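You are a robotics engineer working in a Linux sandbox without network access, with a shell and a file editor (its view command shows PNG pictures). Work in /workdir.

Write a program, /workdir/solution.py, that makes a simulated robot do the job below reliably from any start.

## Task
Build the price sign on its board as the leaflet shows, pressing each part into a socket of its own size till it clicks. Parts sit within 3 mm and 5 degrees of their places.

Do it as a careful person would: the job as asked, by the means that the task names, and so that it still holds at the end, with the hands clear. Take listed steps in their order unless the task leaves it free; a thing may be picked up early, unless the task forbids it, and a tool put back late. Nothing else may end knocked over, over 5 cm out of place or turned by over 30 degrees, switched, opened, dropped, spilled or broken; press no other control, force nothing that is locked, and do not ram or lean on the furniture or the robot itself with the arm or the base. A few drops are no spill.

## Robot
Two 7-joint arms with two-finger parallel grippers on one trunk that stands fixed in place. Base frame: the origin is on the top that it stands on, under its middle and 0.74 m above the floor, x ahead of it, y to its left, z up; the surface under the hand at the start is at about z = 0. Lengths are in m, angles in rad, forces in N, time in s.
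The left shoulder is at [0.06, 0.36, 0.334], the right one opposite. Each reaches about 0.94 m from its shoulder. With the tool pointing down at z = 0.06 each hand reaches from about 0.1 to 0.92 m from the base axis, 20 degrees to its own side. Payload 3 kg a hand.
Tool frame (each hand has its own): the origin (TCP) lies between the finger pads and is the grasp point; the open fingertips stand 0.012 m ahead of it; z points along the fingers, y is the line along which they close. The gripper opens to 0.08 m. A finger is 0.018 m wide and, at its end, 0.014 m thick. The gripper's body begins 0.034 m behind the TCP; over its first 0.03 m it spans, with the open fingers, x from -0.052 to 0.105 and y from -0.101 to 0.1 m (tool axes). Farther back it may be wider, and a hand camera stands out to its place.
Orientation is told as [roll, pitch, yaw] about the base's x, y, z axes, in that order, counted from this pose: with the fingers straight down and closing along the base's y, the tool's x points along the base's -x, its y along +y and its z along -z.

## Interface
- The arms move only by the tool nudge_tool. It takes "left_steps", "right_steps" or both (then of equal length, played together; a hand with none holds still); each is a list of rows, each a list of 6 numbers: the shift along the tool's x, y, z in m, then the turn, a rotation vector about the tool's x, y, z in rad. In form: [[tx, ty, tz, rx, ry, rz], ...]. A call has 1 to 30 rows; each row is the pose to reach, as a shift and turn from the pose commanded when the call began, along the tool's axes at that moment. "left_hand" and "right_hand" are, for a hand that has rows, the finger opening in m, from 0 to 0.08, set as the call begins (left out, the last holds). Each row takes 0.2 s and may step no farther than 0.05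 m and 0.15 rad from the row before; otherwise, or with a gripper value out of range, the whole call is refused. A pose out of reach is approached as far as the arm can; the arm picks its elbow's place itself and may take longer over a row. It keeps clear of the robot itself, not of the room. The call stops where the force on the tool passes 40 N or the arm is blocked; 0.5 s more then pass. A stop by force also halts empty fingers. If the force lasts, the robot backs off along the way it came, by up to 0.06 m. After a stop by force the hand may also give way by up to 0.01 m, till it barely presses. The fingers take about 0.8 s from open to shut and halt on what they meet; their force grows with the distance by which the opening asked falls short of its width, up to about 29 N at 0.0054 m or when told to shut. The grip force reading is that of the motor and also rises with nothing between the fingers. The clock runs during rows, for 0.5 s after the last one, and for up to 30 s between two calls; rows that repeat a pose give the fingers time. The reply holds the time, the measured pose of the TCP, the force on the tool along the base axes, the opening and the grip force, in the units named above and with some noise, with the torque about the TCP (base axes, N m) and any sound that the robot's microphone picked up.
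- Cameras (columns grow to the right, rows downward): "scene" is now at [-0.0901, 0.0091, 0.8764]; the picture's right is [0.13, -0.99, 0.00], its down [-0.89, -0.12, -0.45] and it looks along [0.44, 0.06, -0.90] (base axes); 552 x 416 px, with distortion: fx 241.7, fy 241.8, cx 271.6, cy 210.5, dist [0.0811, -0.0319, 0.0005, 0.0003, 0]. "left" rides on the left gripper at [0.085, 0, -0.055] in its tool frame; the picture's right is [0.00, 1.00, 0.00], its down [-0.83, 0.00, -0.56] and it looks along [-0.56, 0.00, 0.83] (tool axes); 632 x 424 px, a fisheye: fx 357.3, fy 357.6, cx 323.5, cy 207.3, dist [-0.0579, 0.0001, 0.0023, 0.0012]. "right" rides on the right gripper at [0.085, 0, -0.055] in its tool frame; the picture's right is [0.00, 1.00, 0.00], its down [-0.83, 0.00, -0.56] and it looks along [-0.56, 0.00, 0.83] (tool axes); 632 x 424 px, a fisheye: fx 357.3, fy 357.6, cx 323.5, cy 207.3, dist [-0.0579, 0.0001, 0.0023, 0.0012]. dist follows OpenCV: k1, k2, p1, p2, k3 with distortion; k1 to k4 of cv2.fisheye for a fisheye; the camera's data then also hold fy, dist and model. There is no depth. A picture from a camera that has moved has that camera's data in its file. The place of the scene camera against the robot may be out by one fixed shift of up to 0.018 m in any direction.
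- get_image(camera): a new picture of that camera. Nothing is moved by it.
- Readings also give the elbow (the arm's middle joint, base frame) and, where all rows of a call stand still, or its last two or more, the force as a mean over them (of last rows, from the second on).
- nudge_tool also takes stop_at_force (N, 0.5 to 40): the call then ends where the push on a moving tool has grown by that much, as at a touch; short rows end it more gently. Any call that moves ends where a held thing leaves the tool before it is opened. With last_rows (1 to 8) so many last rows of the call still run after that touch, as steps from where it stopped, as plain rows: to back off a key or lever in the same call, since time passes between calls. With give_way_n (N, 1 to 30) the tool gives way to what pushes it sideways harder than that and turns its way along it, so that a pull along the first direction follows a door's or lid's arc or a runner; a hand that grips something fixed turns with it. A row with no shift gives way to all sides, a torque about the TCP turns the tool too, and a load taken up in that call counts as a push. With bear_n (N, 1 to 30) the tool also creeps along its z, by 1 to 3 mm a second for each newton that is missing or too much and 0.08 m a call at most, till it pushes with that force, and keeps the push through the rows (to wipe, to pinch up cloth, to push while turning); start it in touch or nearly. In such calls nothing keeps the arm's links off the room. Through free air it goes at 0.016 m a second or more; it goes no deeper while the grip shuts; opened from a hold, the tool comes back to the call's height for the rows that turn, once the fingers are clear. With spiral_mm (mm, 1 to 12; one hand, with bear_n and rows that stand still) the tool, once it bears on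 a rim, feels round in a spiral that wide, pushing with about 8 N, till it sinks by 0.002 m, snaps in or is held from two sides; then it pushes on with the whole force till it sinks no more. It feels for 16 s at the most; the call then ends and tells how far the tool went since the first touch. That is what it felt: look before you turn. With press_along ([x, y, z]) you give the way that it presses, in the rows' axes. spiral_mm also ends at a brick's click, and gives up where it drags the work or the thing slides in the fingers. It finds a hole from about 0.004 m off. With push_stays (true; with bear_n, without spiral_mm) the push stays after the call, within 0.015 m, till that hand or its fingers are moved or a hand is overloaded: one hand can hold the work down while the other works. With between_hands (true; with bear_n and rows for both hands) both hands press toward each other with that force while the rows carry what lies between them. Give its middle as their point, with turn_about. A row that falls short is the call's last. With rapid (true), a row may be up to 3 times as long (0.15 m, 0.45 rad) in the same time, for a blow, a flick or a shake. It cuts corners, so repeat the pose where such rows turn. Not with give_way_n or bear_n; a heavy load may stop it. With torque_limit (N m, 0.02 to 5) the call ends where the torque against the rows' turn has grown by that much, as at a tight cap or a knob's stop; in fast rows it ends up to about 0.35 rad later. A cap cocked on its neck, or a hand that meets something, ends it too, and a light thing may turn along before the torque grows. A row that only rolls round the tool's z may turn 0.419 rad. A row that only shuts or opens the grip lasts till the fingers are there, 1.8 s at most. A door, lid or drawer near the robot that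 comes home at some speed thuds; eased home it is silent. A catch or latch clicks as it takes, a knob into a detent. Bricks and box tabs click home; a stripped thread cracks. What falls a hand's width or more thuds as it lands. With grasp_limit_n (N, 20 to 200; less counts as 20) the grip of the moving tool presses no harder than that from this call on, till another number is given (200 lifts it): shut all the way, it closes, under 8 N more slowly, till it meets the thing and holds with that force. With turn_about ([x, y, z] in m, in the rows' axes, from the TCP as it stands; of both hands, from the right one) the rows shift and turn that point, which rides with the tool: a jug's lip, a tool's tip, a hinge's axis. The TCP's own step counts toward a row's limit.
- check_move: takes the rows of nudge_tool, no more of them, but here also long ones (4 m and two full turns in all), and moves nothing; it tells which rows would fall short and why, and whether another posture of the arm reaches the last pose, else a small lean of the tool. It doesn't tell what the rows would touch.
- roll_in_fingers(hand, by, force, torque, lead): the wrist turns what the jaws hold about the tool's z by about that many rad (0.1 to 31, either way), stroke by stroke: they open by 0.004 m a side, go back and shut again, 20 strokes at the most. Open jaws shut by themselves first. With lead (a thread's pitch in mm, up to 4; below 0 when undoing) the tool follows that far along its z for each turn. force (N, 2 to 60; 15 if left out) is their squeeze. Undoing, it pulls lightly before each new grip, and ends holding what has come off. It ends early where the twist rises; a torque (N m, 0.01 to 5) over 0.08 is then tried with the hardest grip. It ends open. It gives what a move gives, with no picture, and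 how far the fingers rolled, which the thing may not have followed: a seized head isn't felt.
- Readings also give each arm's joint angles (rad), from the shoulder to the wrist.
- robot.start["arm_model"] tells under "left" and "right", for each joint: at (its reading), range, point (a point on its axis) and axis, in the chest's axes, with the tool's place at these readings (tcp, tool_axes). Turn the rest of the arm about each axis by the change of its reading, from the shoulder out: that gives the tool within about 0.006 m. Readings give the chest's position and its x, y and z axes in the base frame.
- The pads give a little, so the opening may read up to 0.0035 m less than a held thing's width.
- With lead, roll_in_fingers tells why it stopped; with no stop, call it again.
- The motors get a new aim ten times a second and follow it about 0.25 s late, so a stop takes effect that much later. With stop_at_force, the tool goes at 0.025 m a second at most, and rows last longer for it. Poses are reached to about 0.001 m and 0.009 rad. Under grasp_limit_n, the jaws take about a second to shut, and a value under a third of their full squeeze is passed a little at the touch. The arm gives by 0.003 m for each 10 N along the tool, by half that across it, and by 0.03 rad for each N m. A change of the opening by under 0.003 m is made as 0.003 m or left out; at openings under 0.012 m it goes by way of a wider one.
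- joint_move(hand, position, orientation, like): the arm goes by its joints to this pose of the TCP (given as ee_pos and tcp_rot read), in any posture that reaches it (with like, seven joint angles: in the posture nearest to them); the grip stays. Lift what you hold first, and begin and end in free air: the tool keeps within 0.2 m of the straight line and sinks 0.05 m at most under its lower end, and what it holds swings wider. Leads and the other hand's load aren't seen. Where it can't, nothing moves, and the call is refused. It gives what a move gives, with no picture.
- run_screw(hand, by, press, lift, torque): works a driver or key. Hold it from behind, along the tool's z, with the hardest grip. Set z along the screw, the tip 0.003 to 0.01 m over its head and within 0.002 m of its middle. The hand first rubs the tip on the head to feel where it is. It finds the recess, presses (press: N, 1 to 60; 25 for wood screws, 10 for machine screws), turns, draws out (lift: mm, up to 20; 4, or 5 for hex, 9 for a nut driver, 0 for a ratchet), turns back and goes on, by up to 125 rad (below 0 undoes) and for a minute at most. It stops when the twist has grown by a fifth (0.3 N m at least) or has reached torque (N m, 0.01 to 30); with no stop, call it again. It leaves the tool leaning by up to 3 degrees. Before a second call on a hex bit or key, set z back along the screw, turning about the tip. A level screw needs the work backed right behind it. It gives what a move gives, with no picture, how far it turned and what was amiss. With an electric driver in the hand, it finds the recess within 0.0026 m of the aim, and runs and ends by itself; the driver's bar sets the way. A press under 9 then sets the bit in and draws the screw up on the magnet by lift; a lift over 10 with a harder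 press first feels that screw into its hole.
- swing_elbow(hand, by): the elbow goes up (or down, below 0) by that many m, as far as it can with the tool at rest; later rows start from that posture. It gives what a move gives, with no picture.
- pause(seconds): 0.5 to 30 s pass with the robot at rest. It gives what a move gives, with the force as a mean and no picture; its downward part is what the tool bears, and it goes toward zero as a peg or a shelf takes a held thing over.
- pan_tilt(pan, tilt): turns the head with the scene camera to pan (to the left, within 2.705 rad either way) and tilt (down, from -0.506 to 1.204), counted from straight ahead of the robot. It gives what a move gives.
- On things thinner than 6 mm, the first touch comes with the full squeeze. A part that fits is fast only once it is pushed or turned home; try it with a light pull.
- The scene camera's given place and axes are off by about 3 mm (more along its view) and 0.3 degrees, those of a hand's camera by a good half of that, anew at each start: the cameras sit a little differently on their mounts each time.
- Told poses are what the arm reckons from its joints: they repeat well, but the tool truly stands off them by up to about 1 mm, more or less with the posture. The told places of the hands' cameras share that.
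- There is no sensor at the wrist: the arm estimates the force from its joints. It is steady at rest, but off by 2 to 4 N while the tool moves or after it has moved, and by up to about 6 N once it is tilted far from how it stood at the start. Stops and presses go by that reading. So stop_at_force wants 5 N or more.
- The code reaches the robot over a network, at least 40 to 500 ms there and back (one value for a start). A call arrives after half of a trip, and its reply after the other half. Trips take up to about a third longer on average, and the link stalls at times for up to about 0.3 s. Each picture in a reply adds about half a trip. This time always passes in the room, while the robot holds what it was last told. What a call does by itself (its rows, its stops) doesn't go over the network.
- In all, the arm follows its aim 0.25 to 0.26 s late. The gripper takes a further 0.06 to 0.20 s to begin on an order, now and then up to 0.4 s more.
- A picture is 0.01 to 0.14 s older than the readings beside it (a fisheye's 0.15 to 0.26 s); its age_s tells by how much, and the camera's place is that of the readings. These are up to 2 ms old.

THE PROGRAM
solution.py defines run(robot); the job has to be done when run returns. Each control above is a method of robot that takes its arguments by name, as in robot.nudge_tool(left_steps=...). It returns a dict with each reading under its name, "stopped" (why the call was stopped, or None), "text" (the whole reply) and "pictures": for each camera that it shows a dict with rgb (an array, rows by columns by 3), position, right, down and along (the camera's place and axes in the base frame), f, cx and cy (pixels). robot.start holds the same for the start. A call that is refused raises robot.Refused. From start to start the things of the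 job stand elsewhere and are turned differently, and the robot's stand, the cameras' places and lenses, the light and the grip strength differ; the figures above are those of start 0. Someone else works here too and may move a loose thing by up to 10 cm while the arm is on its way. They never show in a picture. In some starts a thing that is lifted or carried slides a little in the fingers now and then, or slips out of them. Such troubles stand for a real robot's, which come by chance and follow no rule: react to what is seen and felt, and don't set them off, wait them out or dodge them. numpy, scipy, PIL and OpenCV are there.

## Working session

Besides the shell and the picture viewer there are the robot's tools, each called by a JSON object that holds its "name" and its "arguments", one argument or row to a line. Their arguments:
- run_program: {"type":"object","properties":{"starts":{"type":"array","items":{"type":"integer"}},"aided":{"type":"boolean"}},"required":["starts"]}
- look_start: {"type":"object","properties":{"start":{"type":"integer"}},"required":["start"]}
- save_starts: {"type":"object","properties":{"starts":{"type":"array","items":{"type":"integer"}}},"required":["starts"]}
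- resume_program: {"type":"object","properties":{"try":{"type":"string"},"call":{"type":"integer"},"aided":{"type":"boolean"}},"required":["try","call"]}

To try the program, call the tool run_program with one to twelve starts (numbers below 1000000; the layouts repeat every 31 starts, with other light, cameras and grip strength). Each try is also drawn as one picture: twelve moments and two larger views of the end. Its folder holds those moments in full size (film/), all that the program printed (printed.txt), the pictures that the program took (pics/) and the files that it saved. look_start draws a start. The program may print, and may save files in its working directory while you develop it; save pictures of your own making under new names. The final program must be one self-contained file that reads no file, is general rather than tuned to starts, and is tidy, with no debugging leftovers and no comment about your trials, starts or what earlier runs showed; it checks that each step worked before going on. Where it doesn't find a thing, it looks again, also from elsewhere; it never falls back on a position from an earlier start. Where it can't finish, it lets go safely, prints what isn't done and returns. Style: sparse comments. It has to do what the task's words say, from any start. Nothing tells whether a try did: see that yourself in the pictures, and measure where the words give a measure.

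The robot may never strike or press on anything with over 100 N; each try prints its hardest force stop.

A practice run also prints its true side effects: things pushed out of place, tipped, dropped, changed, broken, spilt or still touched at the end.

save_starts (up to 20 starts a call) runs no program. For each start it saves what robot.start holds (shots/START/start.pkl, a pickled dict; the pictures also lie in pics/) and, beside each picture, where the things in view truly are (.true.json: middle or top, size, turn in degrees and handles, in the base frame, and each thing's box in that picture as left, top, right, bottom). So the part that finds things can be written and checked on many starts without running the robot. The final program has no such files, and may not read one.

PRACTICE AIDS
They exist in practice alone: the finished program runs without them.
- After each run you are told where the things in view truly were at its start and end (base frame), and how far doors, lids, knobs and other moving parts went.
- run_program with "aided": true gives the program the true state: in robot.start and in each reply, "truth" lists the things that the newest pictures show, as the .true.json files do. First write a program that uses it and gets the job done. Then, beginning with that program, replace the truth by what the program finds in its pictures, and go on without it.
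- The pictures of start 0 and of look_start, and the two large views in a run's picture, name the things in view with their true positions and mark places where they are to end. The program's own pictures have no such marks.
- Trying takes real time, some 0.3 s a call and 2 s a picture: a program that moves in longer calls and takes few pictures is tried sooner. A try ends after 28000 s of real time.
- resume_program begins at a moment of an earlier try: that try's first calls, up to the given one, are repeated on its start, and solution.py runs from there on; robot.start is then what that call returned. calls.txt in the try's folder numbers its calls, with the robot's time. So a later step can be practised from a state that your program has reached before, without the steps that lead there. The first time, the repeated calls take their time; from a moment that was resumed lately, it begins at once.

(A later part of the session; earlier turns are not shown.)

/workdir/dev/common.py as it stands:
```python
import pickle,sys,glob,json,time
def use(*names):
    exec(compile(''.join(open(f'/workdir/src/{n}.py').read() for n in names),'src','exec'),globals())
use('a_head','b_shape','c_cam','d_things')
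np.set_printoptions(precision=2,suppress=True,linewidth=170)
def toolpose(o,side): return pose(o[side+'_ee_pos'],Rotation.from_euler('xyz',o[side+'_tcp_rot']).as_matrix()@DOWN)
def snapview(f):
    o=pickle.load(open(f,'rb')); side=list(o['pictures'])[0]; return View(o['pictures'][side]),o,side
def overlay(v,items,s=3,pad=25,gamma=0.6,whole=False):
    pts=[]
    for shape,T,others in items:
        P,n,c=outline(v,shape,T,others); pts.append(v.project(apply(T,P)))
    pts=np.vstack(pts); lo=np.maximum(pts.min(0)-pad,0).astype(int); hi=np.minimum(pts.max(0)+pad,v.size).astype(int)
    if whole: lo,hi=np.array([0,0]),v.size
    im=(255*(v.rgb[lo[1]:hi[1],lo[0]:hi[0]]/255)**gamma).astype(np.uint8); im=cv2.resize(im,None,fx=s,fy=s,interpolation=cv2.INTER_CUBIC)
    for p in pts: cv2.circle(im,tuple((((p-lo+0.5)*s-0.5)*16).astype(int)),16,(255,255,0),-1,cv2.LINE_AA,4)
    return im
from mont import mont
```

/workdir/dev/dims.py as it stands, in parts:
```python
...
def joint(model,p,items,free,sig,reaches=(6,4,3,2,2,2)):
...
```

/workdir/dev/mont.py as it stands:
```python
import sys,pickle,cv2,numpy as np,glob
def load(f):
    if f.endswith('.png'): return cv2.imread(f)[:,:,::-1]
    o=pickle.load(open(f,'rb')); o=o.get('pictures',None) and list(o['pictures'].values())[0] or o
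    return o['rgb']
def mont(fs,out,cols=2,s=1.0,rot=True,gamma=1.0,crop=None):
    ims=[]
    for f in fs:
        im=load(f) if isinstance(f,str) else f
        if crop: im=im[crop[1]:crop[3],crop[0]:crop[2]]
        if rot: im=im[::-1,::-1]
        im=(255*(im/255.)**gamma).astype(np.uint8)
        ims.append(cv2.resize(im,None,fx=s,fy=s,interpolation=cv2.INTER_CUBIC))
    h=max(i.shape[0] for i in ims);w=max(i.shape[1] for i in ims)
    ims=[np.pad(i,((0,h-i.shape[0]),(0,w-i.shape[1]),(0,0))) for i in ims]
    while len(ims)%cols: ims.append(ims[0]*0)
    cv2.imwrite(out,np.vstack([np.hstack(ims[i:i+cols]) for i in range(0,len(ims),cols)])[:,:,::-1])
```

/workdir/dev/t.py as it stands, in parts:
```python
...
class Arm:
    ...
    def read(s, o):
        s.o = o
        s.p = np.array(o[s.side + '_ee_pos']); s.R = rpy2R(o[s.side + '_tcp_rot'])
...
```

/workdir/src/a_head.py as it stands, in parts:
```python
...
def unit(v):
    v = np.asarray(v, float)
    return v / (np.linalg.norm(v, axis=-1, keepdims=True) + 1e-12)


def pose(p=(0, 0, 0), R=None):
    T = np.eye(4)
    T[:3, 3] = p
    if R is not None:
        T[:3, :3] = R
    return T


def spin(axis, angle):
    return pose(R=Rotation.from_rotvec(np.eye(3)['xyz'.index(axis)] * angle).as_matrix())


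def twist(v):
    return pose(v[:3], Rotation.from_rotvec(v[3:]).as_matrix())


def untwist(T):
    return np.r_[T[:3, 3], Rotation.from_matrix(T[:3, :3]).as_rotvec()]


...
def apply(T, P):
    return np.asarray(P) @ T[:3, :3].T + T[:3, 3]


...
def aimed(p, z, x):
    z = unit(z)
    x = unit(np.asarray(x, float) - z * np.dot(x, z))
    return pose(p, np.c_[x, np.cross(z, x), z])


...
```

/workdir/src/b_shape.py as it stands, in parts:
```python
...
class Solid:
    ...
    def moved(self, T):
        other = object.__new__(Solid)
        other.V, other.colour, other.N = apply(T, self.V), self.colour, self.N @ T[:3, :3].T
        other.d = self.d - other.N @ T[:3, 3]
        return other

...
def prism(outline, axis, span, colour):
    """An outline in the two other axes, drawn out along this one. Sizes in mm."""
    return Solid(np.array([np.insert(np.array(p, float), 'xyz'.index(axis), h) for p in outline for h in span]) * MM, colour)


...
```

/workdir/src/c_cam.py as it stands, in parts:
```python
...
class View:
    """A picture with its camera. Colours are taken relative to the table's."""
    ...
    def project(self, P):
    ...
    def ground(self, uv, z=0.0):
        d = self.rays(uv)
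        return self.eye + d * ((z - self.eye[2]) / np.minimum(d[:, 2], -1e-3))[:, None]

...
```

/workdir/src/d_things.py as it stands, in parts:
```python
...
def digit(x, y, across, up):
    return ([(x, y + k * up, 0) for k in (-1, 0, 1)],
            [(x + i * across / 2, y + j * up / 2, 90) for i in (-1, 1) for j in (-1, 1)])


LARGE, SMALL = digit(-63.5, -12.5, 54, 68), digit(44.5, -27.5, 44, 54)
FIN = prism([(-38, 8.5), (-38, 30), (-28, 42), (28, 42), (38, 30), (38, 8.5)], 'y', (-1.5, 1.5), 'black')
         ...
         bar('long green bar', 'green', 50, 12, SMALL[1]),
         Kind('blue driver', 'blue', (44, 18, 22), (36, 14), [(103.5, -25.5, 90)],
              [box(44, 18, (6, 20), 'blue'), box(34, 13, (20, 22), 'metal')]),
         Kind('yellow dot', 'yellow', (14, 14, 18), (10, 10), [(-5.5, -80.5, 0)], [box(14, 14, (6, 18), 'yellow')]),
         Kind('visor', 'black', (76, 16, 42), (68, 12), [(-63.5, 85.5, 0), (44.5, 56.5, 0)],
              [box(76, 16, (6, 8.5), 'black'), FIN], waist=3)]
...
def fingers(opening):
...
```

```bash
cd /workdir; python - <<'EOF'
s=open('src/d_things.py').read()
s=s.replace("digit(-63.5, -12.5, 54, 68), digit(44.5, -27.5, 44, 54)","digit(-66, -14, 54, 68), digit(42, -29, 44, 54)").replace("(103.5, -25.5, 90)","(101, -27, 90)").replace("(-5.5, -80.5, 0)","(-8, -82, 0)").replace("(-63.5, 85.5, 0), (44.5, 56.5, 0)","(-66, 84, 0), (42, 55, 0)")
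open('src/d_things.py','w').write(s)
EOF
cat > src/e_arm.py <<'EOF'


# ---------------------------------------------------------------- kinematics

DH = ((0, 0.333, 0), (0, 0, -1), (0, 0.316, 1), (0.0825, 0, 1), (-0.0825, 0.384, -1), (0, 0, 1), (0.088, 0, 1))
TOOL = 0.207
# Balls that cover the arm, as (frame, x, y, z, radius); frame 0 is the base, 8 the tool.
BALLS = np.array([
    (0, 0, 0, 0.03, 0.08), (0, 0, 0, 0.1, 0.072), (0, -0.08, 0, 0.03, 0.1),
    (1, 0, 0, -0.17, 0.064), (1, 0, -0.015, -0.11, 0.064), (1, 0, -0.05, -0.05, 0.06), (1, 0, -0.075, 0, 0.062),
    (2, 0, 0, 0, 0.064), (2, 0, 0, 0.075, 0.062), (2, 0, -0.06, 0.045, 0.06), (2, 0, -0.12, 0.01, 0.063),
    (2, 0, -0.18, 0, 0.062), (3, 0, 0, -0.08, 0.06), (3, 0.04, 0.03, -0.04, 0.056), (3, 0.0825, 0.06, 0, 0.058),
    (4, 0, 0, 0, 0.058), (4, 0, 0, 0.06, 0.058), (4, -0.04, 0.04, 0.03, 0.056), (4, -0.0825, 0.09, 0, 0.062),
    (5, 0, 0, -0.23, 0.062), (5, 0, 0.04, -0.18, 0.054), (5, 0, 0.075, -0.125, 0.04), (5, 0, 0.085, -0.07, 0.04),
    (5, 0, 0.075, 0, 0.06), (6, 0, 0, 0, 0.056), (6, 0.088, 0.035, 0, 0.054), (6, 0.088, -0.015, 0, 0.054),
    (7, 0, 0, 0.075, 0.052), (7, 0, 0.055, 0.082, 0.04),
    *[(8, 0, y, -0.066, 0.042) for y in (-0.072, -0.036, 0, 0.036, 0.072)],
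    (8, -0.036, 0, -0.05, 0.026), (8, 0.055, 0, -0.075, 0.02), (8, 0.087, 0, -0.056, 0.027),
    (8, 0, -0.045, -0.02, 0.026), (8, 0, 0.045, -0.02, 0.026), (8, 0, -0.04, 0, 0.02), (8, 0, 0.04, 0, 0.02),
    (8, 0, 0, 0, 0.022)])
FRAME, RADIUS = BALLS[:, 0].astype(int), BALLS[:, 4]
IN_HAND = FRAME == 8
OWN_PAIRS = np.array([(i, j) for i, j in itertools.combinations(range(len(BALLS)), 2)
                      if FRAME[i] <= 2 and FRAME[j] >= 5 and BALLS[j, 3] > -0.15 and BALLS[i, 2] > -0.15
                      or FRAME[i] in (3, 4, 5) and FRAME[j] == 8 and BALLS[i, 2:4].tolist() != [0.075, 0]]).T


def joint_turn(i, q):
    c, s, k = np.cos(q), np.sin(q), DH[i][2]
    R = np.zeros(np.shape(q) + (3, 3))
    R[..., 0, 0], R[..., 0, 1] = c, -s
    if k == 0:
        R[..., 1, 0], R[..., 1, 1], R[..., 2, 2] = s, c, 1
    else:
        R[..., 2, 0], R[..., 2, 1], R[..., 1, 2] = k * s, k * c, -k
    return R


class Chain:
    """One arm's geometry."""

    def __init__(self, side):
        self.side, self.sign = side, 1 if side == 'left' else -1
        self.base = np.array([0.06, 0.36 * self.sign, 0.001])
        self.low = np.array([-2.862, -1.727, -2.862, -3.036, -2.862, 0.018, -2.862 + self.sign * np.pi / 4])
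        self.high = np.array([2.862, 1.727, 2.862, -0.105, 2.862, 3.717, 2.862 + self.sign * np.pi / 4])

    def convert(self, q):
        """From told joint angles to the model's, and back."""
        s = -self.sign
        return np.asarray(q) * [s, 1, s, -1, s, -1, s] + [0, 0, 0, 0, 0, np.pi, 0]

    def frames(self, Q):
        Q = np.atleast_2d(Q)
        P, R = [np.tile(self.base, (len(Q), 1))], [np.tile(np.eye(3), (len(Q), 1, 1))]
        for i, (a, d, _) in enumerate(DH):
            R.append(R[-1] @ joint_turn(i, Q[:, i]))
            P.append(P[-1] + a * R[-2][:, :, 0] + d * R[-1][:, :, 2])
        return np.stack(P + [P[-1] + TOOL * R[-1][:, :, 2]], 1), np.stack(R + [R[-1] * [-1, -1, 1]], 1)

    def tool(self, q):
        P, R = self.frames(q)
        return pose(P[0, 8], R[0, 8])

    def balls(self, Q):
        P, R = self.frames(Q)
        return P[:, FRAME] + np.einsum('nbij,bj->nbi', R[:, FRAME], BALLS[:, 1:4])

    def margin(self, Q):
        return np.minimum(Q - self.low, self.high - Q).min(-1)

    def solve(self, T, count=90):
        """The postures that reach a tool pose, sampled along the last joint."""
        q7 = np.linspace(self.low[6], self.high[6], count)
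        R6 = (T[:3, :3] * [-1, -1, 1]) @ joint_turn(6, q7).transpose(0, 2, 1)
        v = self.base + [0, 0, 0.333] - (T[:3, 3] - TOOL * T[:3, 2] - 0.088 * R6[:, :, 0])
        a, b, bend = np.hypot(0.316, 0.0825), np.hypot(0.384, 0.0825), np.arctan2(0.0825, [0.316, 0.384]).sum()
        v6, out = np.einsum('nji,nj->ni', R6, v), []
        with np.errstate(invalid='ignore', divide='ignore'):
            q4 = np.arccos((a * a + b * b - (v * v).sum(1)) / (2 * a * b)) - np.pi - bend
            wx = 0.0825 - 0.0825 * np.cos(q4) - 0.316 * np.sin(q4)
            wz = -0.384 + 0.0825 * np.sin(q4) - 0.316 * np.cos(q4)
            s5 = np.arcsin(v6[:, 2] / wx)
            for q5 in (s5, np.where(s5 > 0, np.pi, -np.pi) - s5):
                q6 = (np.arctan2(wz, wx * np.cos(q5)) - np.arctan2(v6[:, 1], v6[:, 0]) + 1) % (2 * np.pi) - 1
                R = R6 @ (joint_turn(3, q4) @ joint_turn(4, q5) @ joint_turn(5, q6)).transpose(0, 2, 1)
                out += [np.c_[np.arctan2(s * R[:, 1, 2], s * R[:, 0, 2]), s * np.arccos(np.clip(R[:, 2, 2], -1, 1)),
                              np.arctan2(s * R[:, 2, 1], -s * R[:, 2, 0]), q4, q5, q6, q7] for s in (1, -1)]
        Q = np.vstack(out)
        return Q[self.margin(Q) > 0]

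    def follow(self, Q, T):
        """The postures near these that reach a pose close by; not a number where there is none."""
        for _ in range(5):
            P, R = self.frames(Q)
            axes = R[:, 1:8, :, 2]
            J = np.concatenate([np.cross(axes, P[:, 8:] - P[:, 1:8]), axes], 2)
            miss = np.c_[T[:3, 3] - P[:, 8], np.cross(R[:, 8], T[:3, :3], axis=-2).sum(2) / 2]
            Q = Q + (J @ np.linalg.solve(J.transpose(0, 2, 1) @ J + 1e-4 * np.eye(6), miss[..., None]))[..., 0]
        return np.where(abs(miss).max(1, keepdims=True) < MM, Q, np.nan)


def own_gap(B):
    i, j = OWN_PAIRS
    return (np.linalg.norm(B[:, i] - B[:, j], axis=2) - RADIUS[i] - RADIUS[j]).min(1)


def gaps_between(A, B, mine=slice(None), theirs=slice(None)):
    d = np.linalg.norm(A[:, mine, None] - B[theirs], axis=3) - RADIUS[mine, None] - RADIUS[theirs]
    return d.min((1, 2))
EOF
cat > dev/balls.py <<'EOF'
from common import *
use('e_arm')
ims=[]
def draw(v,B,im,s):
    for b,r in zip(B,RADIUS):
        uv=v.project(b); d=np.linalg.norm(b-v.eye); u=unit(b-v.eye)
        if u@v.T[:3,2]<0.3 or d<r*1.3: continue
        e1=unit(np.cross(u,[0.3,0.2,1]));e2=np.cross(u,e1); a=np.linspace(0,6.283,24)[:,None]
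        cv2.polylines(im,[(v.project(b+r*(e1*np.cos(a)+e2*np.sin(a)))*s).astype(np.int32)],True,(255,0,0),1)
for n in (0,12):
    s=pickle.load(open(f'shots/{n}/start.pkl','rb')); v=View(s['pictures']['scene']); im=cv2.resize(v.pic['rgb'],None,fx=1.6,fy=1.6,interpolation=cv2.INTER_CUBIC)
    for side in ('left','right'):
        c=Chain(side); q=c.convert(s[side+'_joint angles']); draw(v,c.balls(q)[0],im,1.6); print(own_gap(c.balls(q)), c.tool(q)[:3,3]-s[side+'_ee_pos'])
    ims.append(im)
mont(ims,'dev/m0.png',2,1,rot=False)
c=Chain('right')
for q in ([1.726,-1.169,-1.459,-2.887,-1.164,2.706,-1.828],[1.677,-1.119,-1.384,-2.894,-1.14,2.723,-1.717],[1.748,-1.327,-1.495,-2.869,-1.301,2.564,-1.752],[1.628,-1.028,-1.307,-2.906,-1.103,2.782,-1.609]):
    B=c.balls(np.array(q)); i,j=OWN_PAIRS; d=np.linalg.norm(B[0,i]-B[0,j],axis=1)-RADIUS[i]-RADIUS[j]; k=d.argmin(); print(d[k],BALLS[i[k]],BALLS[j[k]])
EOF
python dev/balls.py
```

```text
Traceback (most recent call last):
  File "/workdir/dev/balls.py", line 13, in <module>
    c=Chain(side); q=c.convert(s[side+'_joint angles']); draw(v,c.balls(q)[0],im,1.6); print(own_gap(c.balls(q)), c.tool(q)[:3,3]-s[side+'_ee_pos'])
      ^^^^^
NameError: name 'Chain' is not defined
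```

View /workdir/dev/m0.png

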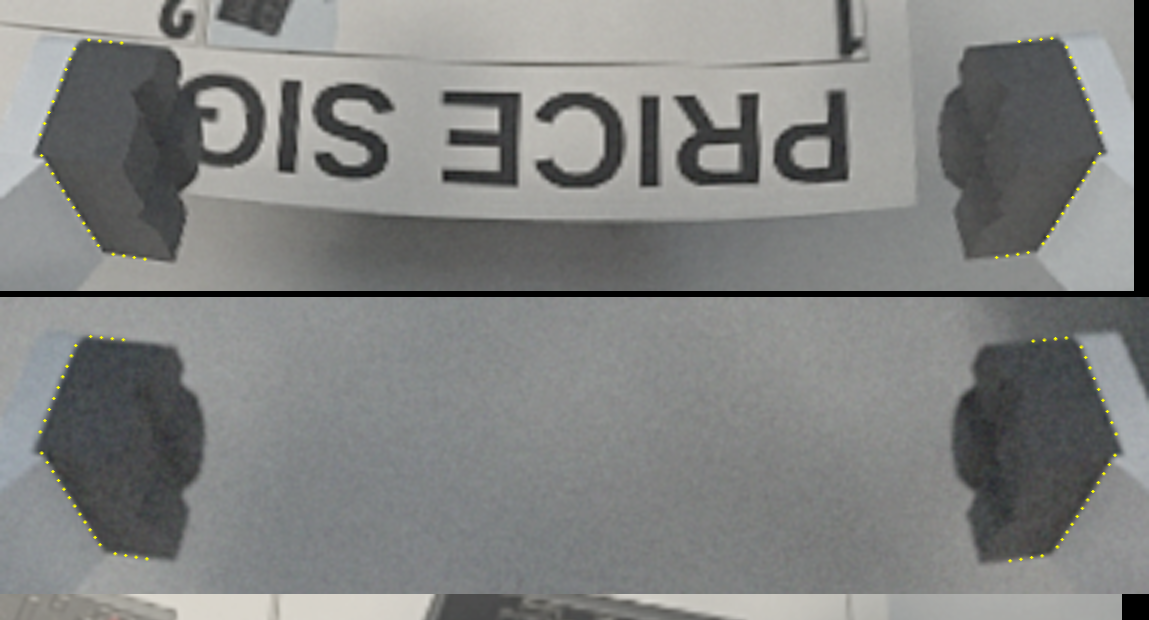

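```bash
cd /workdir; python - <<'EOF'
s=open('dev/common.py').read()
s=s.replace("use('a_head','b_shape','c_cam','d_things')","import os\nuse(*sorted(f[:-3] for f in os.listdir('/workdir/src') if f.endswith('.py')))")
open('dev/common.py','w').write(s)
EOF
sed -i "/^use('e_arm')/d" dev/balls.py; python dev/balls.py
```

```text
[0.13] [ 0. -0.  0.]
[0.15] [-0.  0.  0.]
[0.13] [0. 0. 0.]
[0.13] [0. 0. 0.]
-0.0005961061940528076 [ 1.    0.   -0.07  0.    0.06] [ 5.    0.    0.09 -0.07  0.04]
0.002231679448784142 [ 1.    0.   -0.07  0.    0.06] [ 5.    0.    0.09 -0.07  0.04]
-0.003994786443655689 [ 1.    0.   -0.07  0.    0.06] [ 5.    0.    0.09 -0.07  0.04]
0.005566956815078052 [ 1.    0.   -0.07  0.    0.06] [ 5.    0.    0.09 -0.07  0.04]
```

View /workdir/dev/m0.png

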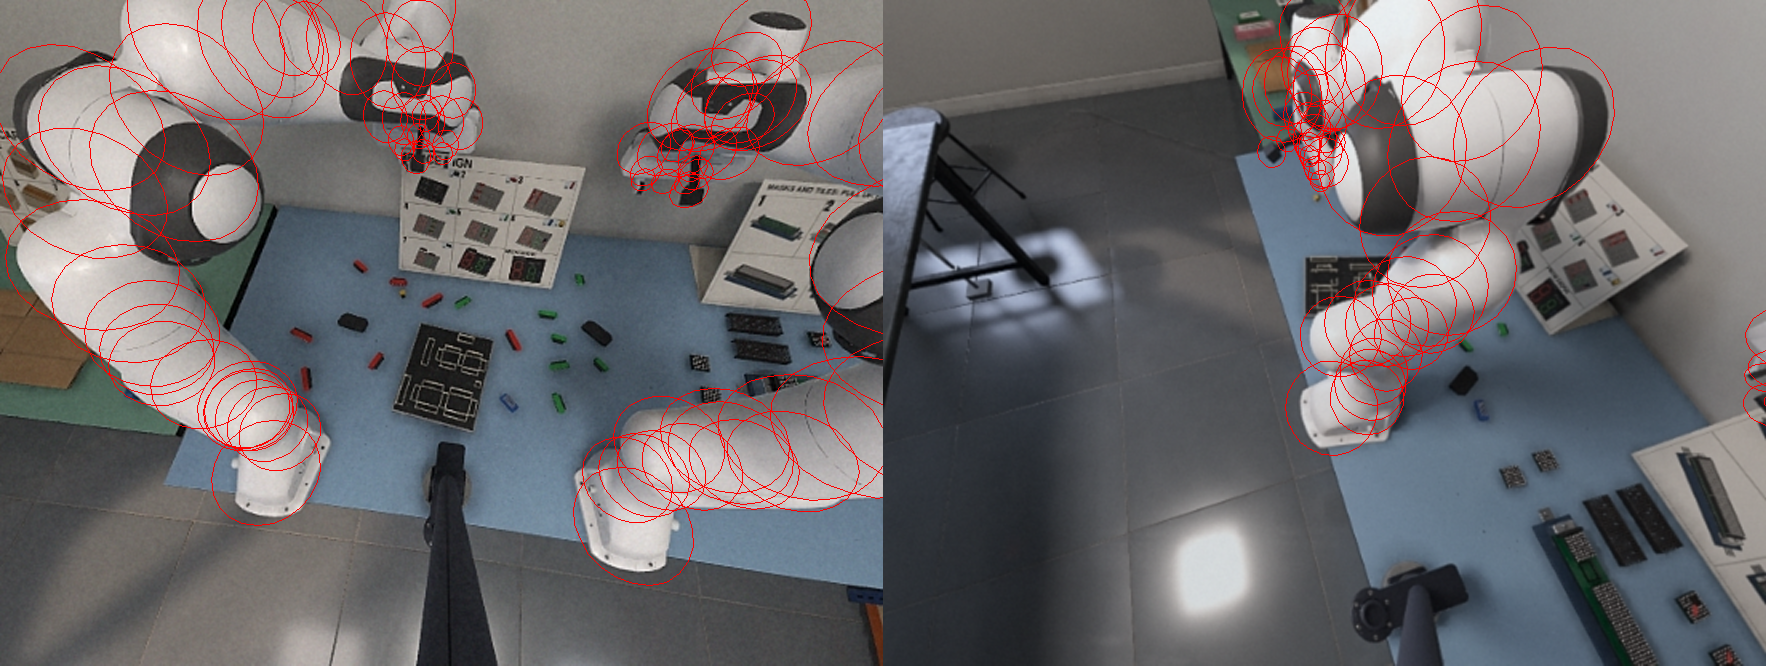

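```bash
cd /workdir; cat > dev/ortho.py <<'EOF'
from common import *
ims=[]
for n in range(31):
    s=pickle.load(open(f'shots/{n}/start.pkl','rb')); v=View(s['pictures']['scene'])
    g=v.ground([[v.pic['cx'],v.pic['cy']]])[0]
    tr=json.load(open(glob.glob(f'shots/{n}/pics/*scene.true.json')[0]))['things']; b=[t for t in tr if t['name']=='sign board']
    print(n,g[:2],b and (b[0]['centre'][:2],b[0]['yaw']),end=' | ')
    X,Y=np.meshgrid(np.arange(0.8,-0.15,-0.004),g[1]+np.arange(0.65,-0.65,-0.004),indexing='ij')
    uv=v.project(np.stack([X,Y,X*0],-1)).astype(np.float32); im=cv2.remap(v.pic['rgb'],uv[...,0],uv[...,1],cv2.INTER_LINEAR)
    for x in (0.5,0): im[int((0.8-x)/0.004),::3]=(255,255,0)
    cv2.putText(im,str(n),(3,230),0,0.6,(255,0,0),2); ims.append(im)
mont(ims[:30],'dev/m0.png',6,1,rot=False)
EOF
python dev/ortho.py
```

```text
0 [0.34 0.07] ([0.252, 0.032], -8.0) | 1 [ 0.41 -0.04] ([0.332, 0.01], -90.0) | 2 [0.19 0.19] ([0.31, 0.11], -90.0) | 3 [0.33 0.04] ([0.325, 0.0], -90.0) | 4 [0.27 0.01] ([0.295, 0.003], -90.0) | 5 [ 0.32 -0.02] ([0.325, 0.0], -90.0) | 6 [0.28 0.01] ([0.331, 0.024], -91.0) | 7 [ 0.28 -0.11] ([0.316, -0.11], -87.0) | 8 [0.31 0.01] ([0.325, 0.0], -90.0) | 9 [0.29 0.09] ([0.21, 0.135], -76.0) | 10 [0.37 0.16] ([0.325, 0.2], -90.0) | 11 [0.2  0.32] ([0.322, 0.408], -89.0) | 12 [0.01 0.55] ([0.123, 0.677], -16.0) | 13 [ 0.37 -0.01] ([0.325, 0.0], -90.0) | 14 [ 0.38 -0.02] ([0.255, -0.011], -93.0) | 15 [0.33 0.1 ] ([0.325, 0.1], -90.0) | 16 [0.29 0.12] ([0.325, 0.15], -90.0) | 17 [0.27 0.1 ] ([0.276, 0.067], -178.0) | 18 [0.26 0.13] ([0.325, 0.1], -90.0) | 19 [0.45 0.11] ([0.252, 0.087], -96.0) | 20 [ 0.36 -0.01] ([0.274, 0.004], -157.0) | 21 [ 0.34 -0.04] ([0.395, 0.046], -88.0) | 22 [0.28 0.25] ([0.372, 0.336], 4.0) | 23 [ 0.31 -0.01]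 ([0.325, 0.0], -90.0) | 24 [ 0.32 -0.05] ([0.285, -0.074], 2.0) | 25 [0.36 0.06] ([0.324, 0.111], -90.0) | 26 [0.26 0.07] ([0.216, 0.003], 17.0) | 27 [0.33 0.03] ([0.294, 0.075], -90.0) | 28 [0.3  0.22] ([0.325, 0.2], -90.0) | 29 [0.31 0.  ] ([0.325, 0.0], -90.0) | 30 [0.32 0.09] ([0.325, 0.1], -90.0) | 
```

View /workdir/dev/m0.png

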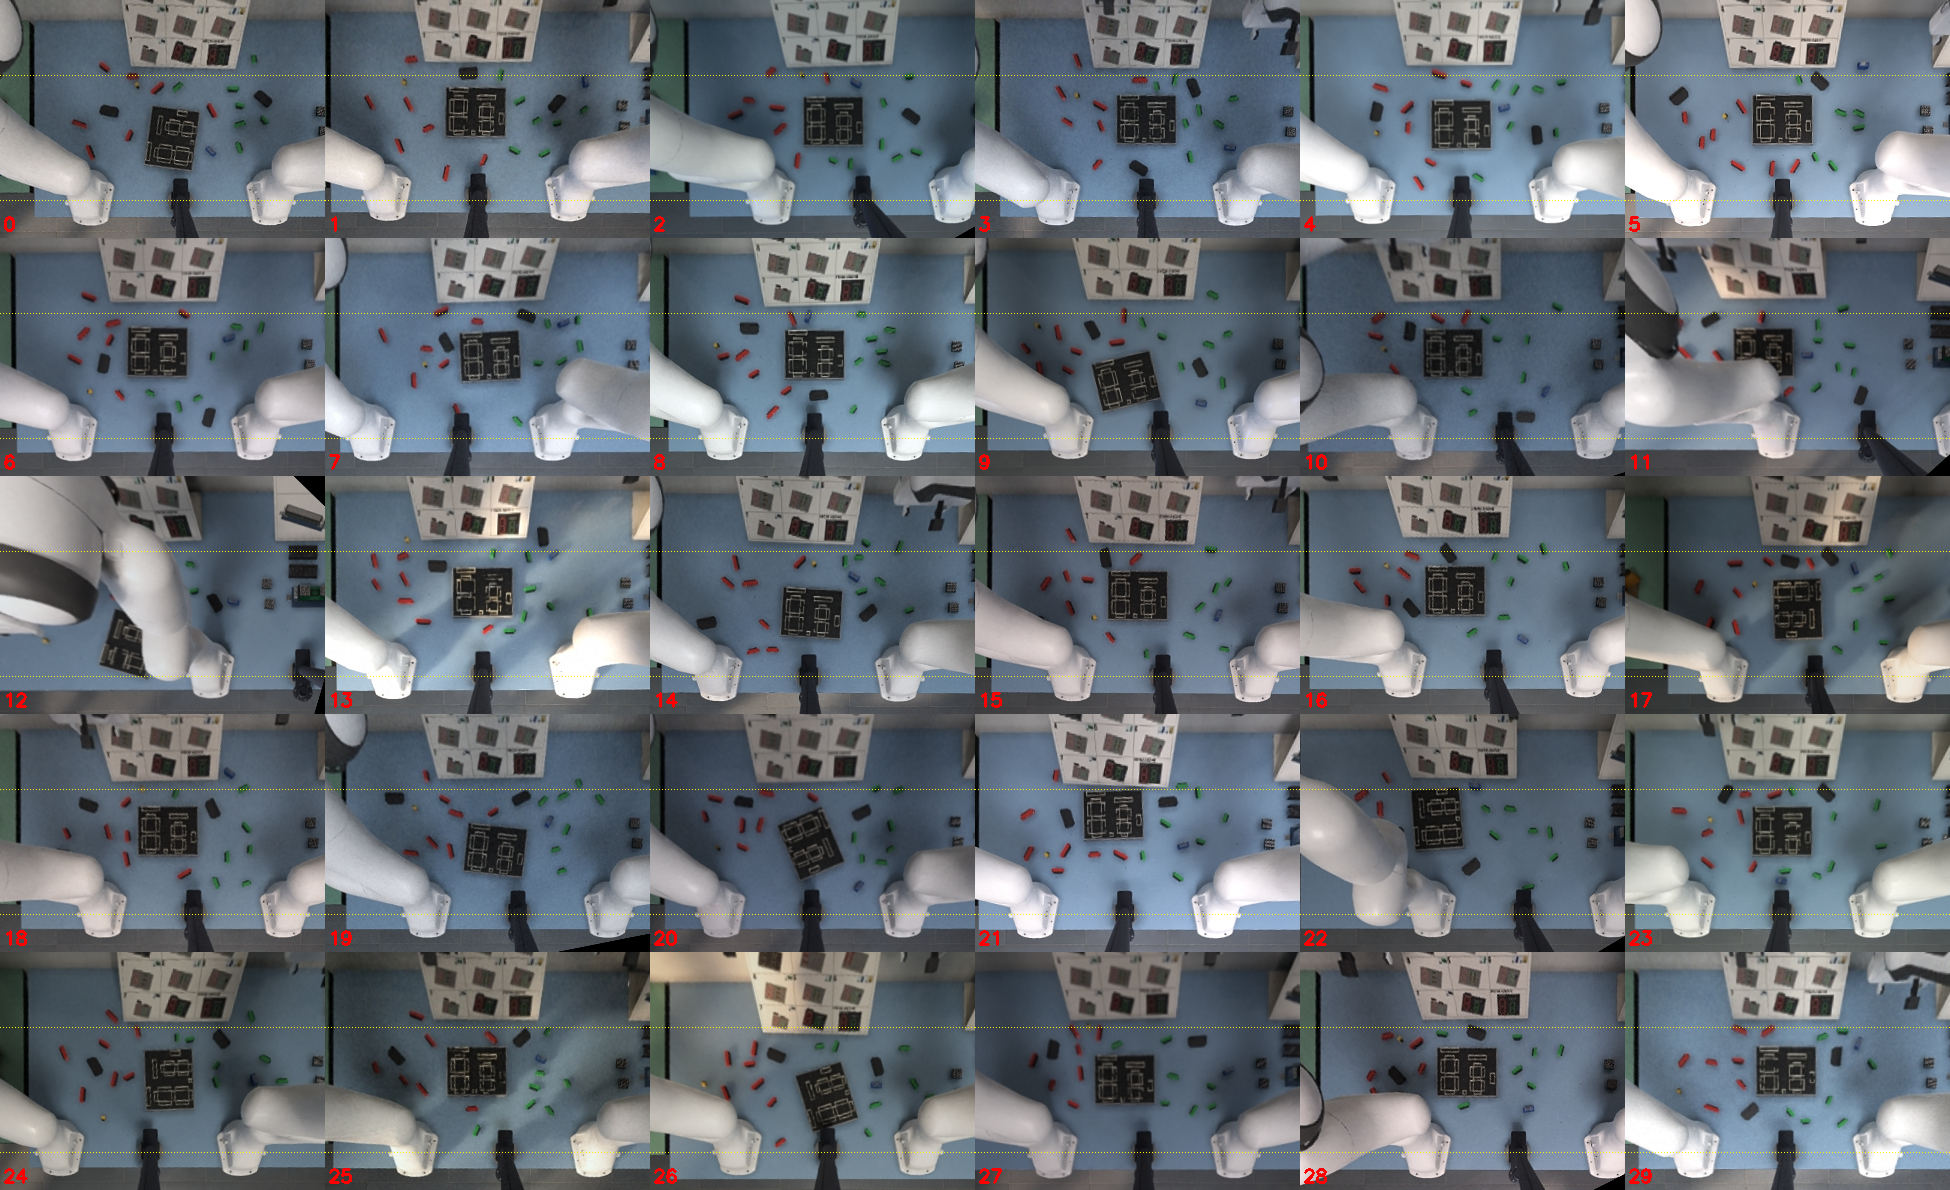

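```bash
cd /workdir; cat > src/f_plan.py <<'EOF'


# ---------------------------------------------------------------- keeping clear

def skin(opening, load=None):
    """Small balls on the hand's surface, as rows of x, y, z, radius in the tool frame. Each radius holds a margin."""
    rows = [(s * x, y, z, 16) for x, z in ((13, -46), (20, -62), (20, -88)) for s in (-1, 1) for y in np.linspace(-90, 90, 8)]
    rows += [(-45, y, z, 11) for y in (-7, 7) for z in (-41, -59)] + [(50, 0, -76, 14)]
    rows += [(x, y, z, 11) for y in (-9, 9) for x, z in ((90, -47), (97, -60), (82, -65), (79, -55))]
    tip = [(x, y, 10.5, 3) for x in (-7.5, 0, 7.5) for y in (1.5, 7, 12.5)] + [(x, y, z, 3.5) for x in (-7.5, 7.5) for y, z in (
        (1.5, 3), (13, 3), (14, -5), (19, -13), (24.5, -22))]
    rows += [(x, s * (opening / MM / 2 + y), z, r) for s in (-1, 1) for x, y, z, r in tip]
    rows = np.array(rows) * MM
    return rows if load is None else np.vstack([rows, np.c_[load, np.full(len(load), 2 * MM)]])


class Clutter:
    """The table and the convex things on it."""

    def __init__(self, solids):
        self.groups = []
        for group in ([s for s in solids if s.V[:, 2].max() < 0.07], [s for s in solids if s.V[:, 2].max() >= 0.07]):
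            if group:
                n = max(len(s.d) for s in group)
                planes = np.float32([np.resize(np.c_[s.N, s.d], (n, 4)) for s in group]).transpose(2, 1, 0)
                self.groups.append((planes.reshape(4, -1), n, max(s.V[:, 2].max() for s in group)))

    def gap(self, P, radius):
        """The least gap for each set of balls."""
        gap = P[..., 2] - radius
        for planes, n, top in self.groups:
            near = P[..., 2] - radius < top + 0.03
            d = (np.float32(P[near]) @ planes[:3] + planes[3]).reshape(-1, n, planes.shape[1] // n).max(1).min(1)
            gap[near] = np.minimum(gap[near], d - np.broadcast_to(radius, near.shape)[near])
        return gap.min(-1)

    def hand_gap(self, poses, balls):
        poses = np.asarray(poses)
        return self.gap(balls[:, :3] @ poses[:, :3, :3].transpose(0, 2, 1) + poses[:, None, :3, 3], balls[:, 3])


def line(A, B, step=6 * MM):
    move = untwist(inv(A) @ B)
    n = int(max(np.linalg.norm(move[:3]) / step, np.linalg.norm(move[3:]) / 0.1)) + 1
    return [A @ twist(move * i / n) for i in range(n + 1)]


def link_slack(chain, Q, clutter, other=None):
    """Clearance beyond the wanted margins: of the links from things, and of the arm from itself and the other."""
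    B, links = chain.balls(Q), (FRAME > 1) & ~IN_HAND
    slack = np.minimum(own_gap(B) - 0.018, clutter.gap(B[:, links], RADIUS[links]) - 0.02)
    return slack if other is None else np.minimum(slack, gaps_between(B, other, FRAME > 1) - 0.025)


def slack(chain, Q, clutter, hand, other):
    P, R = chain.frames(Q)
    gap = clutter.gap(hand[:, :3] @ R[:, 8].transpose(0, 2, 1) + P[:, 8:], hand[:, 3])
    return np.minimum(link_slack(chain, Q, clutter, other), gap - 0.015)


def effort(A, B):
    d = abs(np.asarray(A) - B)
    return d.max(-1) + 0.25 * np.linalg.norm(d, axis=-1)


def route(chain, a, b, room, tries):
    """Postures leading from a to b on straight lines in joint space, or None. room(Q) is the slack."""
    ends = np.array([a, b])
    at_ends = np.minimum(room(ends), 0.005) - 0.002

    def free(Q):
        need = (at_ends + 0.025 * np.linalg.norm(Q[:, None] - ends, axis=2)).min(1)
        return room(Q) > np.minimum(need, 0)

    def clear(p, q):
        Q = np.linspace(p, q, int(abs(q - p).max() / 0.025) + 3)
        return free(Q[::6]).all() and free(Q).all()

    if clear(a, b):
        return [b]
    rng = np.random.default_rng(tries)
    V = a + rng.uniform(0, 1, (tries, 1)) * (b - a) + rng.normal(0, 1, (tries, 7)) * rng.uniform(0.1, 0.9, (tries, 1))
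    V = V[chain.margin(V) > 0.06]
    V = V[room(V) > 0.005] if len(V) else V
    after_a, before_b = [], []
    for v in V[np.argsort(effort(V, a) + effort(V, b))]:
        first, second = clear(a, v), clear(v, b)
        if first and second:
            return [v, b]
        after_a += [v] * int(first)
        before_b += [v] * int(second)
    pairs = sorted(itertools.product(after_a, before_b), key=lambda p: effort(a, p[0]) + effort(*p) + effort(p[1], b))
    return next(([u, v, b] for u, v in pairs[:tries // 3] if clear(u, v)), None)


def legs(chain, a, b):
    """Split a move so that the tool neither strays nor sinks more than the robot allows."""
    P = chain.frames(np.linspace(a, b, 21))[0][:, 8]
    strays = np.linalg.norm(P - np.linspace(P[0], P[-1], 21), axis=1).max()
    if strays < 0.16 and min(P[0, 2], P[-1, 2]) - P[:, 2].min() < 0.035:
        return [b]
    return legs(chain, a, (a + b) / 2) + legs(chain, (a + b) / 2, b)


def strain(chain, Q):
    """How awkward these postures are."""
    return 0.1 / np.maximum(chain.margin(Q), 0.01) + 0.12 * (Q[:, 2] ** 2 + Q[:, 4] ** 2) + 3 * np.maximum(Q[:, 3] + 1, 0)


def postures(chain, poses, clutter, other):
    """Postures at the first pose from which the arm can slide through the others, with their costs."""
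    Q = chain.solve(poses[0])
    cost, now = np.zeros(len(Q)), Q
    for i, T in enumerate(poses):
        now = chain.follow(now, T) if i else now
        keep = (chain.margin(now) > 0.06) & (now[:, 3] < -0.55) & (abs(now - Q).max(1) < 0.7)
        Q, now, cost = Q[keep], now[keep], cost[keep]
        if not len(Q):
            break
        room = link_slack(chain, now, clutter, other)
        cost = np.maximum(cost, strain(chain, now) + 25 * np.maximum(0.02 - room, 0))
        Q, now, cost = (x[room > -0.008] for x in (Q, now, cost))
    return Q, cost
EOF
cat > src/g_hand.py <<'EOF'


# ---------------------------------------------------------------- moving an arm

class Trouble(Exception):
    """A step didn't work; the job can go on from the state as it is."""


class Arm:
    def __init__(self, robot, side):
        self.robot, self.side, self.chain = robot, side, Chain(side)
        self.load = None
        self.read(robot.start)
        self.aim = self.T
        self.told_mount = inv(self.T) @ View(robot.start['pictures'][side]).T
        self.mount = LENS
        self.other = None

    def read(self, reply):
        s = self.side
        self.T = pose(reply[s + '_ee_pos'], Rotation.from_euler('xyz', reply[s + '_tcp_rot']).as_matrix() @ DOWN)
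        self.q = self.chain.convert(reply[s + '_joint angles'])
        self.opening, self.force = reply[s + '_gripper_width'], np.array(reply[s + '_force'])

    def call(self, name, **arguments):
        reply = getattr(self.robot, name)(**arguments)
        self.read(reply)
        self.other.read(reply)
        if reply['stopped'] or np.linalg.norm(self.T[:3, 3] - self.aim[:3, 3]) > 4 * MM:
            self.aim = self.T
        return reply

    def balls(self):
        return self.chain.balls(self.q)[0]

    def skin(self):
        return skin(self.opening, None if self.load is None else apply(self.load.T, self.load.kind.shape.V))

    def solids(self):
        return [s.moved(self.T) for s in fingers(self.opening) + PALM + STALK]

    def slide(self, *poses, speed=0.12, opening=None, wait=0, **how):
        """Move the tool on straight lines through these poses."""
        path = [self.aim]
        for T in poses:
            path += line(path[-1], T, 0.2 * speed)[1:]
        path = (path[1:] or path) + path[-1:] * wait
        if opening is not None:
            how[self.side + '_hand'] = float(np.clip(opening, 0, 0.08))
        for i in range(0, len(path), 30):
            rows = [untwist(inv(self.aim) @ T).tolist() for T in path[i:i + 30]]
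            self.aim = path[i:i + 30][-1]
            reply = self.call('nudge_tool', **{self.side + '_steps': rows}, **how)
            if reply['stopped']:
                break
        return reply

    def swing(self, q):
        before, self.aim = self.aim, self.chain.tool(q)
        try:
            reply = self.call('joint_move', hand=self.side, position=self.aim[:3, 3].tolist(), like=self.chain.convert(q).tolist(),
                              orientation=Rotation.from_matrix(self.aim[:3, :3] @ DOWN).as_euler('xyz').tolist())
        except self.robot.Refused:
            self.aim = before
            return False
        return not reply['stopped']

    def path(self, goal, clutter, other, tries=300):
        hand = self.skin()
        return route(self.chain, self.q, goal, lambda Q: slack(self.chain, Q, clutter, hand, other), tries)

    def travel(self, Q, cost, clutter):
        """Go to the cheapest of these postures to which there is a way."""
        cost = cost + effort(Q, self.q) + 99 * (link_slack(self.chain, Q, clutter, self.other.balls()) < -0.012)
        for attempt in range(4):
            if cost.min() > 90:
                break
            goal = Q[cost.argmin()]
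            path = self.path(goal, clutter, self.other.balls(), 200 + 100 * attempt)
            if path and all(self.swing(q) for via in path for q in legs(self.chain, self.q, via)):
                return True
            cost = cost + 1.5 * (effort(Q, goal) < 0.6)
        return False

    def view(self):
        view = View(self.robot.get_image(camera=self.side)['pictures'][self.side])
        self.T = view.T @ inv(self.told_mount)
        view.T = self.T @ self.mount
        return view

    def calibrate(self, view):
        """Find where the camera sits from the open finger pads in its picture."""
        guesses = [self.T @ pose(np.array([0.83, 0, 0.56]) * k * MM) for k in (-2, 0, 2)]
        best = max((fit(view, OPEN_PADS, T, [2 * MM] * 3 + [1e-3] * 3, reaches=(12, 8, 5, 3, 2, 2)) for T in guesses),
                   key=lambda f: f.score)
        if best.score > 0.75:
            self.mount = inv(best.T) @ view.T
            view.T = self.T @ self.mount
        return best.score > 0.75
EOF
cat > dev/build.sh <<'EOF'
#!/bin/sh
cd /workdir; cat src/*.py "$@" > solution.py
EOF
chmod +x dev/build.sh
cat > dev/hand0.py <<'EOF'
from common import *
# offline look at handover places
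pole=[box((-160,65),100,(0,1000),'x'),prism([(480,0),(655,250),(800,250),(800,0)],'y',(-1500,1500),'x')]
cl=Clutter(pole+[box((200,450),(-300,300),(0,60),'x')])
GA=aimed([0,0.007,-0.004],[0,-1,0],[0,0,-1])
ch={s:Chain(s) for s in ('left','right')}
res=[]; t0=time.time()
for a,b in (('left','right'),):
  for x,y,z,yaw,roll,pitch,flip in itertools.product((0.3,0.38,0.46),(-0.1,0,0.1),(0.15,0.2),(-0.6,0,0.6),(-0.3,0,0.3),(-0.35,0,0.35),(1,-1)):
    GB=aimed([0,0,0.021],[0,0,-1],[flip,0,0])
    W=pose([x,y,z])@spin('z',yaw)@spin('y',pitch)@spin('x',np.pi/4+roll)
    A,B=W@GA,W@GB
    if min(cl.hand_gap([A,B],skin(0.05)))<0.015: continue
    Qa,ca=postures(ch[a],[A],cl,None)
    if not len(Qa): continue
    Qb,cb=postures(ch[b],[B@pose([0,0,-0.045]),B],cl,None)
    if not len(Qb): continue
    qa,qb=Qa[ca.argmin()],Qb[cb.argmin()]
    res.append((ca.min()+cb.min(),x,y,z,yaw,roll,pitch,flip,gaps_between(ch[a].balls(qa),ch[b].balls(qb)[0])[0],*qa,*qb))
res=np.array(sorted(res)); print(len(res),time.time()-t0); print(res[:25])
EOF
python dev/hand0.py
```

```text
759 6.0007102489471436
[[ 0.44  0.46  0.1   0.2  -0.6  -0.3   0.   -1.   -0.01  0.17  0.28 -0.41 -2.24 -0.91  1.83  2.49  0.95  0.05 -0.08 -2.4   0.25  2.93  1.24]
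 [ 0.44  0.46  0.1   0.2  -0.6  -0.3   0.    1.   -0.01  0.17  0.28 -0.41 -2.24 -0.91  1.83  2.49  1.03  0.05 -0.16 -2.4   0.26  2.93 -1.91]
 [ 0.52  0.38 -0.1   0.15  0.6   0.3   0.   -1.   -0.01 -0.94  0.25 -0.02 -2.51  0.04  3.24 -0.02  0.25  0.18 -0.08 -2.42  0.97  1.77 -1.07]
 [ 0.54  0.38  0.1   0.15 -0.6  -0.3   0.    1.   -0.01 -0.22  0.22 -0.06 -2.47 -1.07  1.89  2.68  0.88  0.04  0.08 -2.59  0.01  3.12 -1.59]
 [ 0.54  0.38  0.1   0.15 -0.6  -0.3   0.   -1.   -0.01 -0.22  0.22 -0.06 -2.47 -1.07  1.89  2.68  1.09  0.05 -0.11 -2.59  0.08  3.12  1.5 ]
 [ 0.54  0.46  0.    0.2  -0.6  -0.3   0.   -1.   -0.01 -0.18  0.34 -0.26 -2.14 -1.06  1.9   2.43  0.77 -0.14 -0.02 -2.61  0.47  2.92  0.92]
 [ 0.54  0.46  0.    0.2  -0.6  -0.3   0.    1.   -0.01 -0.18  0.34 -0.26 -2.14 -1.06  1.9   2.43  0.74 -0.14  0.01 -2.61  0.48  2.92 -2.23]
 [ 0.57  0.46  0.1   0.2  -0.6  -0.3  -0.35  1.   -0.01 -0.46  0.22  0.25 -2.33 -1.18  1.79  2.94  1.05  0.06 -0.2  -2.36 -0.91  2.84 -0.95]
 [ 0.57  0.38 -0.1   0.2   0.6   0.3   0.35 -1.   -0.01 -0.55  0.13 -0.44 -2.39 -1.12  2.86  0.95  0.12  0.17  0.06 -2.28  0.83  1.59 -0.62]
 [ 0.58  0.38  0.1   0.2  -0.6  -0.3   0.35 -1.   -0.01 -0.25  0.17 -0.03 -2.38 -0.92  1.7   2.23  0.45 -0.07  0.47 -2.47  1.03  2.72  0.73]
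 [ 0.59  0.38 -0.1   0.2   0.6   0.3   0.   -1.   -0.01 -0.98  0.11  0.01 -2.51 -0.05  3.11  0.05  1.04  0.09 -0.89 -2.42  0.98  1.65 -1.01]
 [ 0.6   0.38  0.1   0.2  -0.6  -0.3   0.    1.   -0.01  0.52  0.12 -0.8  -2.5  -0.99  1.88  2.55  0.99 -0.08 -0.02 -2.57  0.01  2.98 -1.59]
 [ 0.6   0.38  0.1   0.2  -0.6  -0.3   0.   -1.   -0.01  0.52  0.12 -0.8  -2.5  -0.99  1.88  2.55  1.03 -0.08 -0.06 -2.57 -0.    2.98  1.56]
 [ 0.6   0.38  0.1   0.2  -0.6  -0.3   0.35  1.   -0.01 -0.25  0.17 -0.03 -2.38 -0.92  1.7   2.23  1.4  -0.07 -0.48 -2.48  0.94  2.77 -2.36]
 [ 0.62  0.46  0.1   0.2   0.    0.3   0.35  1.   -0.01 -0.37  0.06 -0.02 -2.37 -0.72  2.17  1.59 -0.8   1.1   1.42 -2.4   0.13  2.94 -2.75]
 [ 0.62  0.46  0.1   0.2   0.    0.3   0.35 -1.   -0.01 -0.37  0.06 -0.02 -2.37 -0.72  2.17  1.59 -0.8   1.1   1.42 -2.41  0.11  2.94  0.4 ]
 [ 0.62  0.38  0.1   0.15 -0.6  -0.3   0.35 -1.   -0.01 -0.13  0.29 -0.16 -2.37 -0.91  1.79  2.3   0.89  0.06  0.06 -2.45  1.2   2.8   0.53]
 [ 0.62  0.46  0.    0.2   0.   -0.3   0.35 -1.   -0.01  0.94  1.17 -1.37 -2.5   0.05  2.92  1.14  0.76  0.1  -0.26 -2.19  0.73  2.1   0.15]
 [ 0.63  0.46  0.1   0.2   0.   -0.3   0.35 -1.   -0.01  1.29  1.26 -1.39 -2.59  0.28  2.7   1.07  0.4   0.25  0.28 -2.02  0.66  2.2   0.34]
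 [ 0.63  0.46 -0.1   0.2   0.6   0.    0.35 -1.   -0.01  0.27  0.6  -1.02 -2.43  0.28  3.43  0.05  0.09  0.27  0.17 -2.01  0.59  1.66 -0.43]
 [ 0.64  0.38  0.1   0.15 -0.6  -0.3   0.35  1.   -0.01 -0.13  0.29 -0.16 -2.37 -0.91  1.79  2.3   1.17  0.06 -0.23 -2.45  1.22  2.79 -2.62]
 [ 0.65  0.46  0.1   0.2  -0.6   0.    0.35 -1.   -0.01 -0.18  0.26 -0.14 -2.13 -0.64  1.78  2.04 -0.63  0.54  1.31 -2.55 -0.34  3.34  1.56]
 [ 0.65  0.46  0.1   0.2  -0.6   0.    0.35  1.   -0.01 -0.18  0.26 -0.14 -2.13 -0.64  1.78  2.04 -0.63  0.54  1.31 -2.55 -0.33  3.34 -1.59]
 [ 0.65  0.46  0.    0.2   0.   -0.3   0.35  1.   -0.01  0.94  1.17 -1.37 -2.5   0.05  2.92  1.14 -0.05  0.11  0.57 -2.2   0.65  2.15 -2.94]
 [ 0.65  0.46  0.    0.2   0.    0.3   0.35 -1.   -0.01 -0.6   0.17  0.02 -2.23 -0.79  2.23  1.46 -1.14  1.2   1.45 -2.53 -0.19  2.76  0.53]]
```

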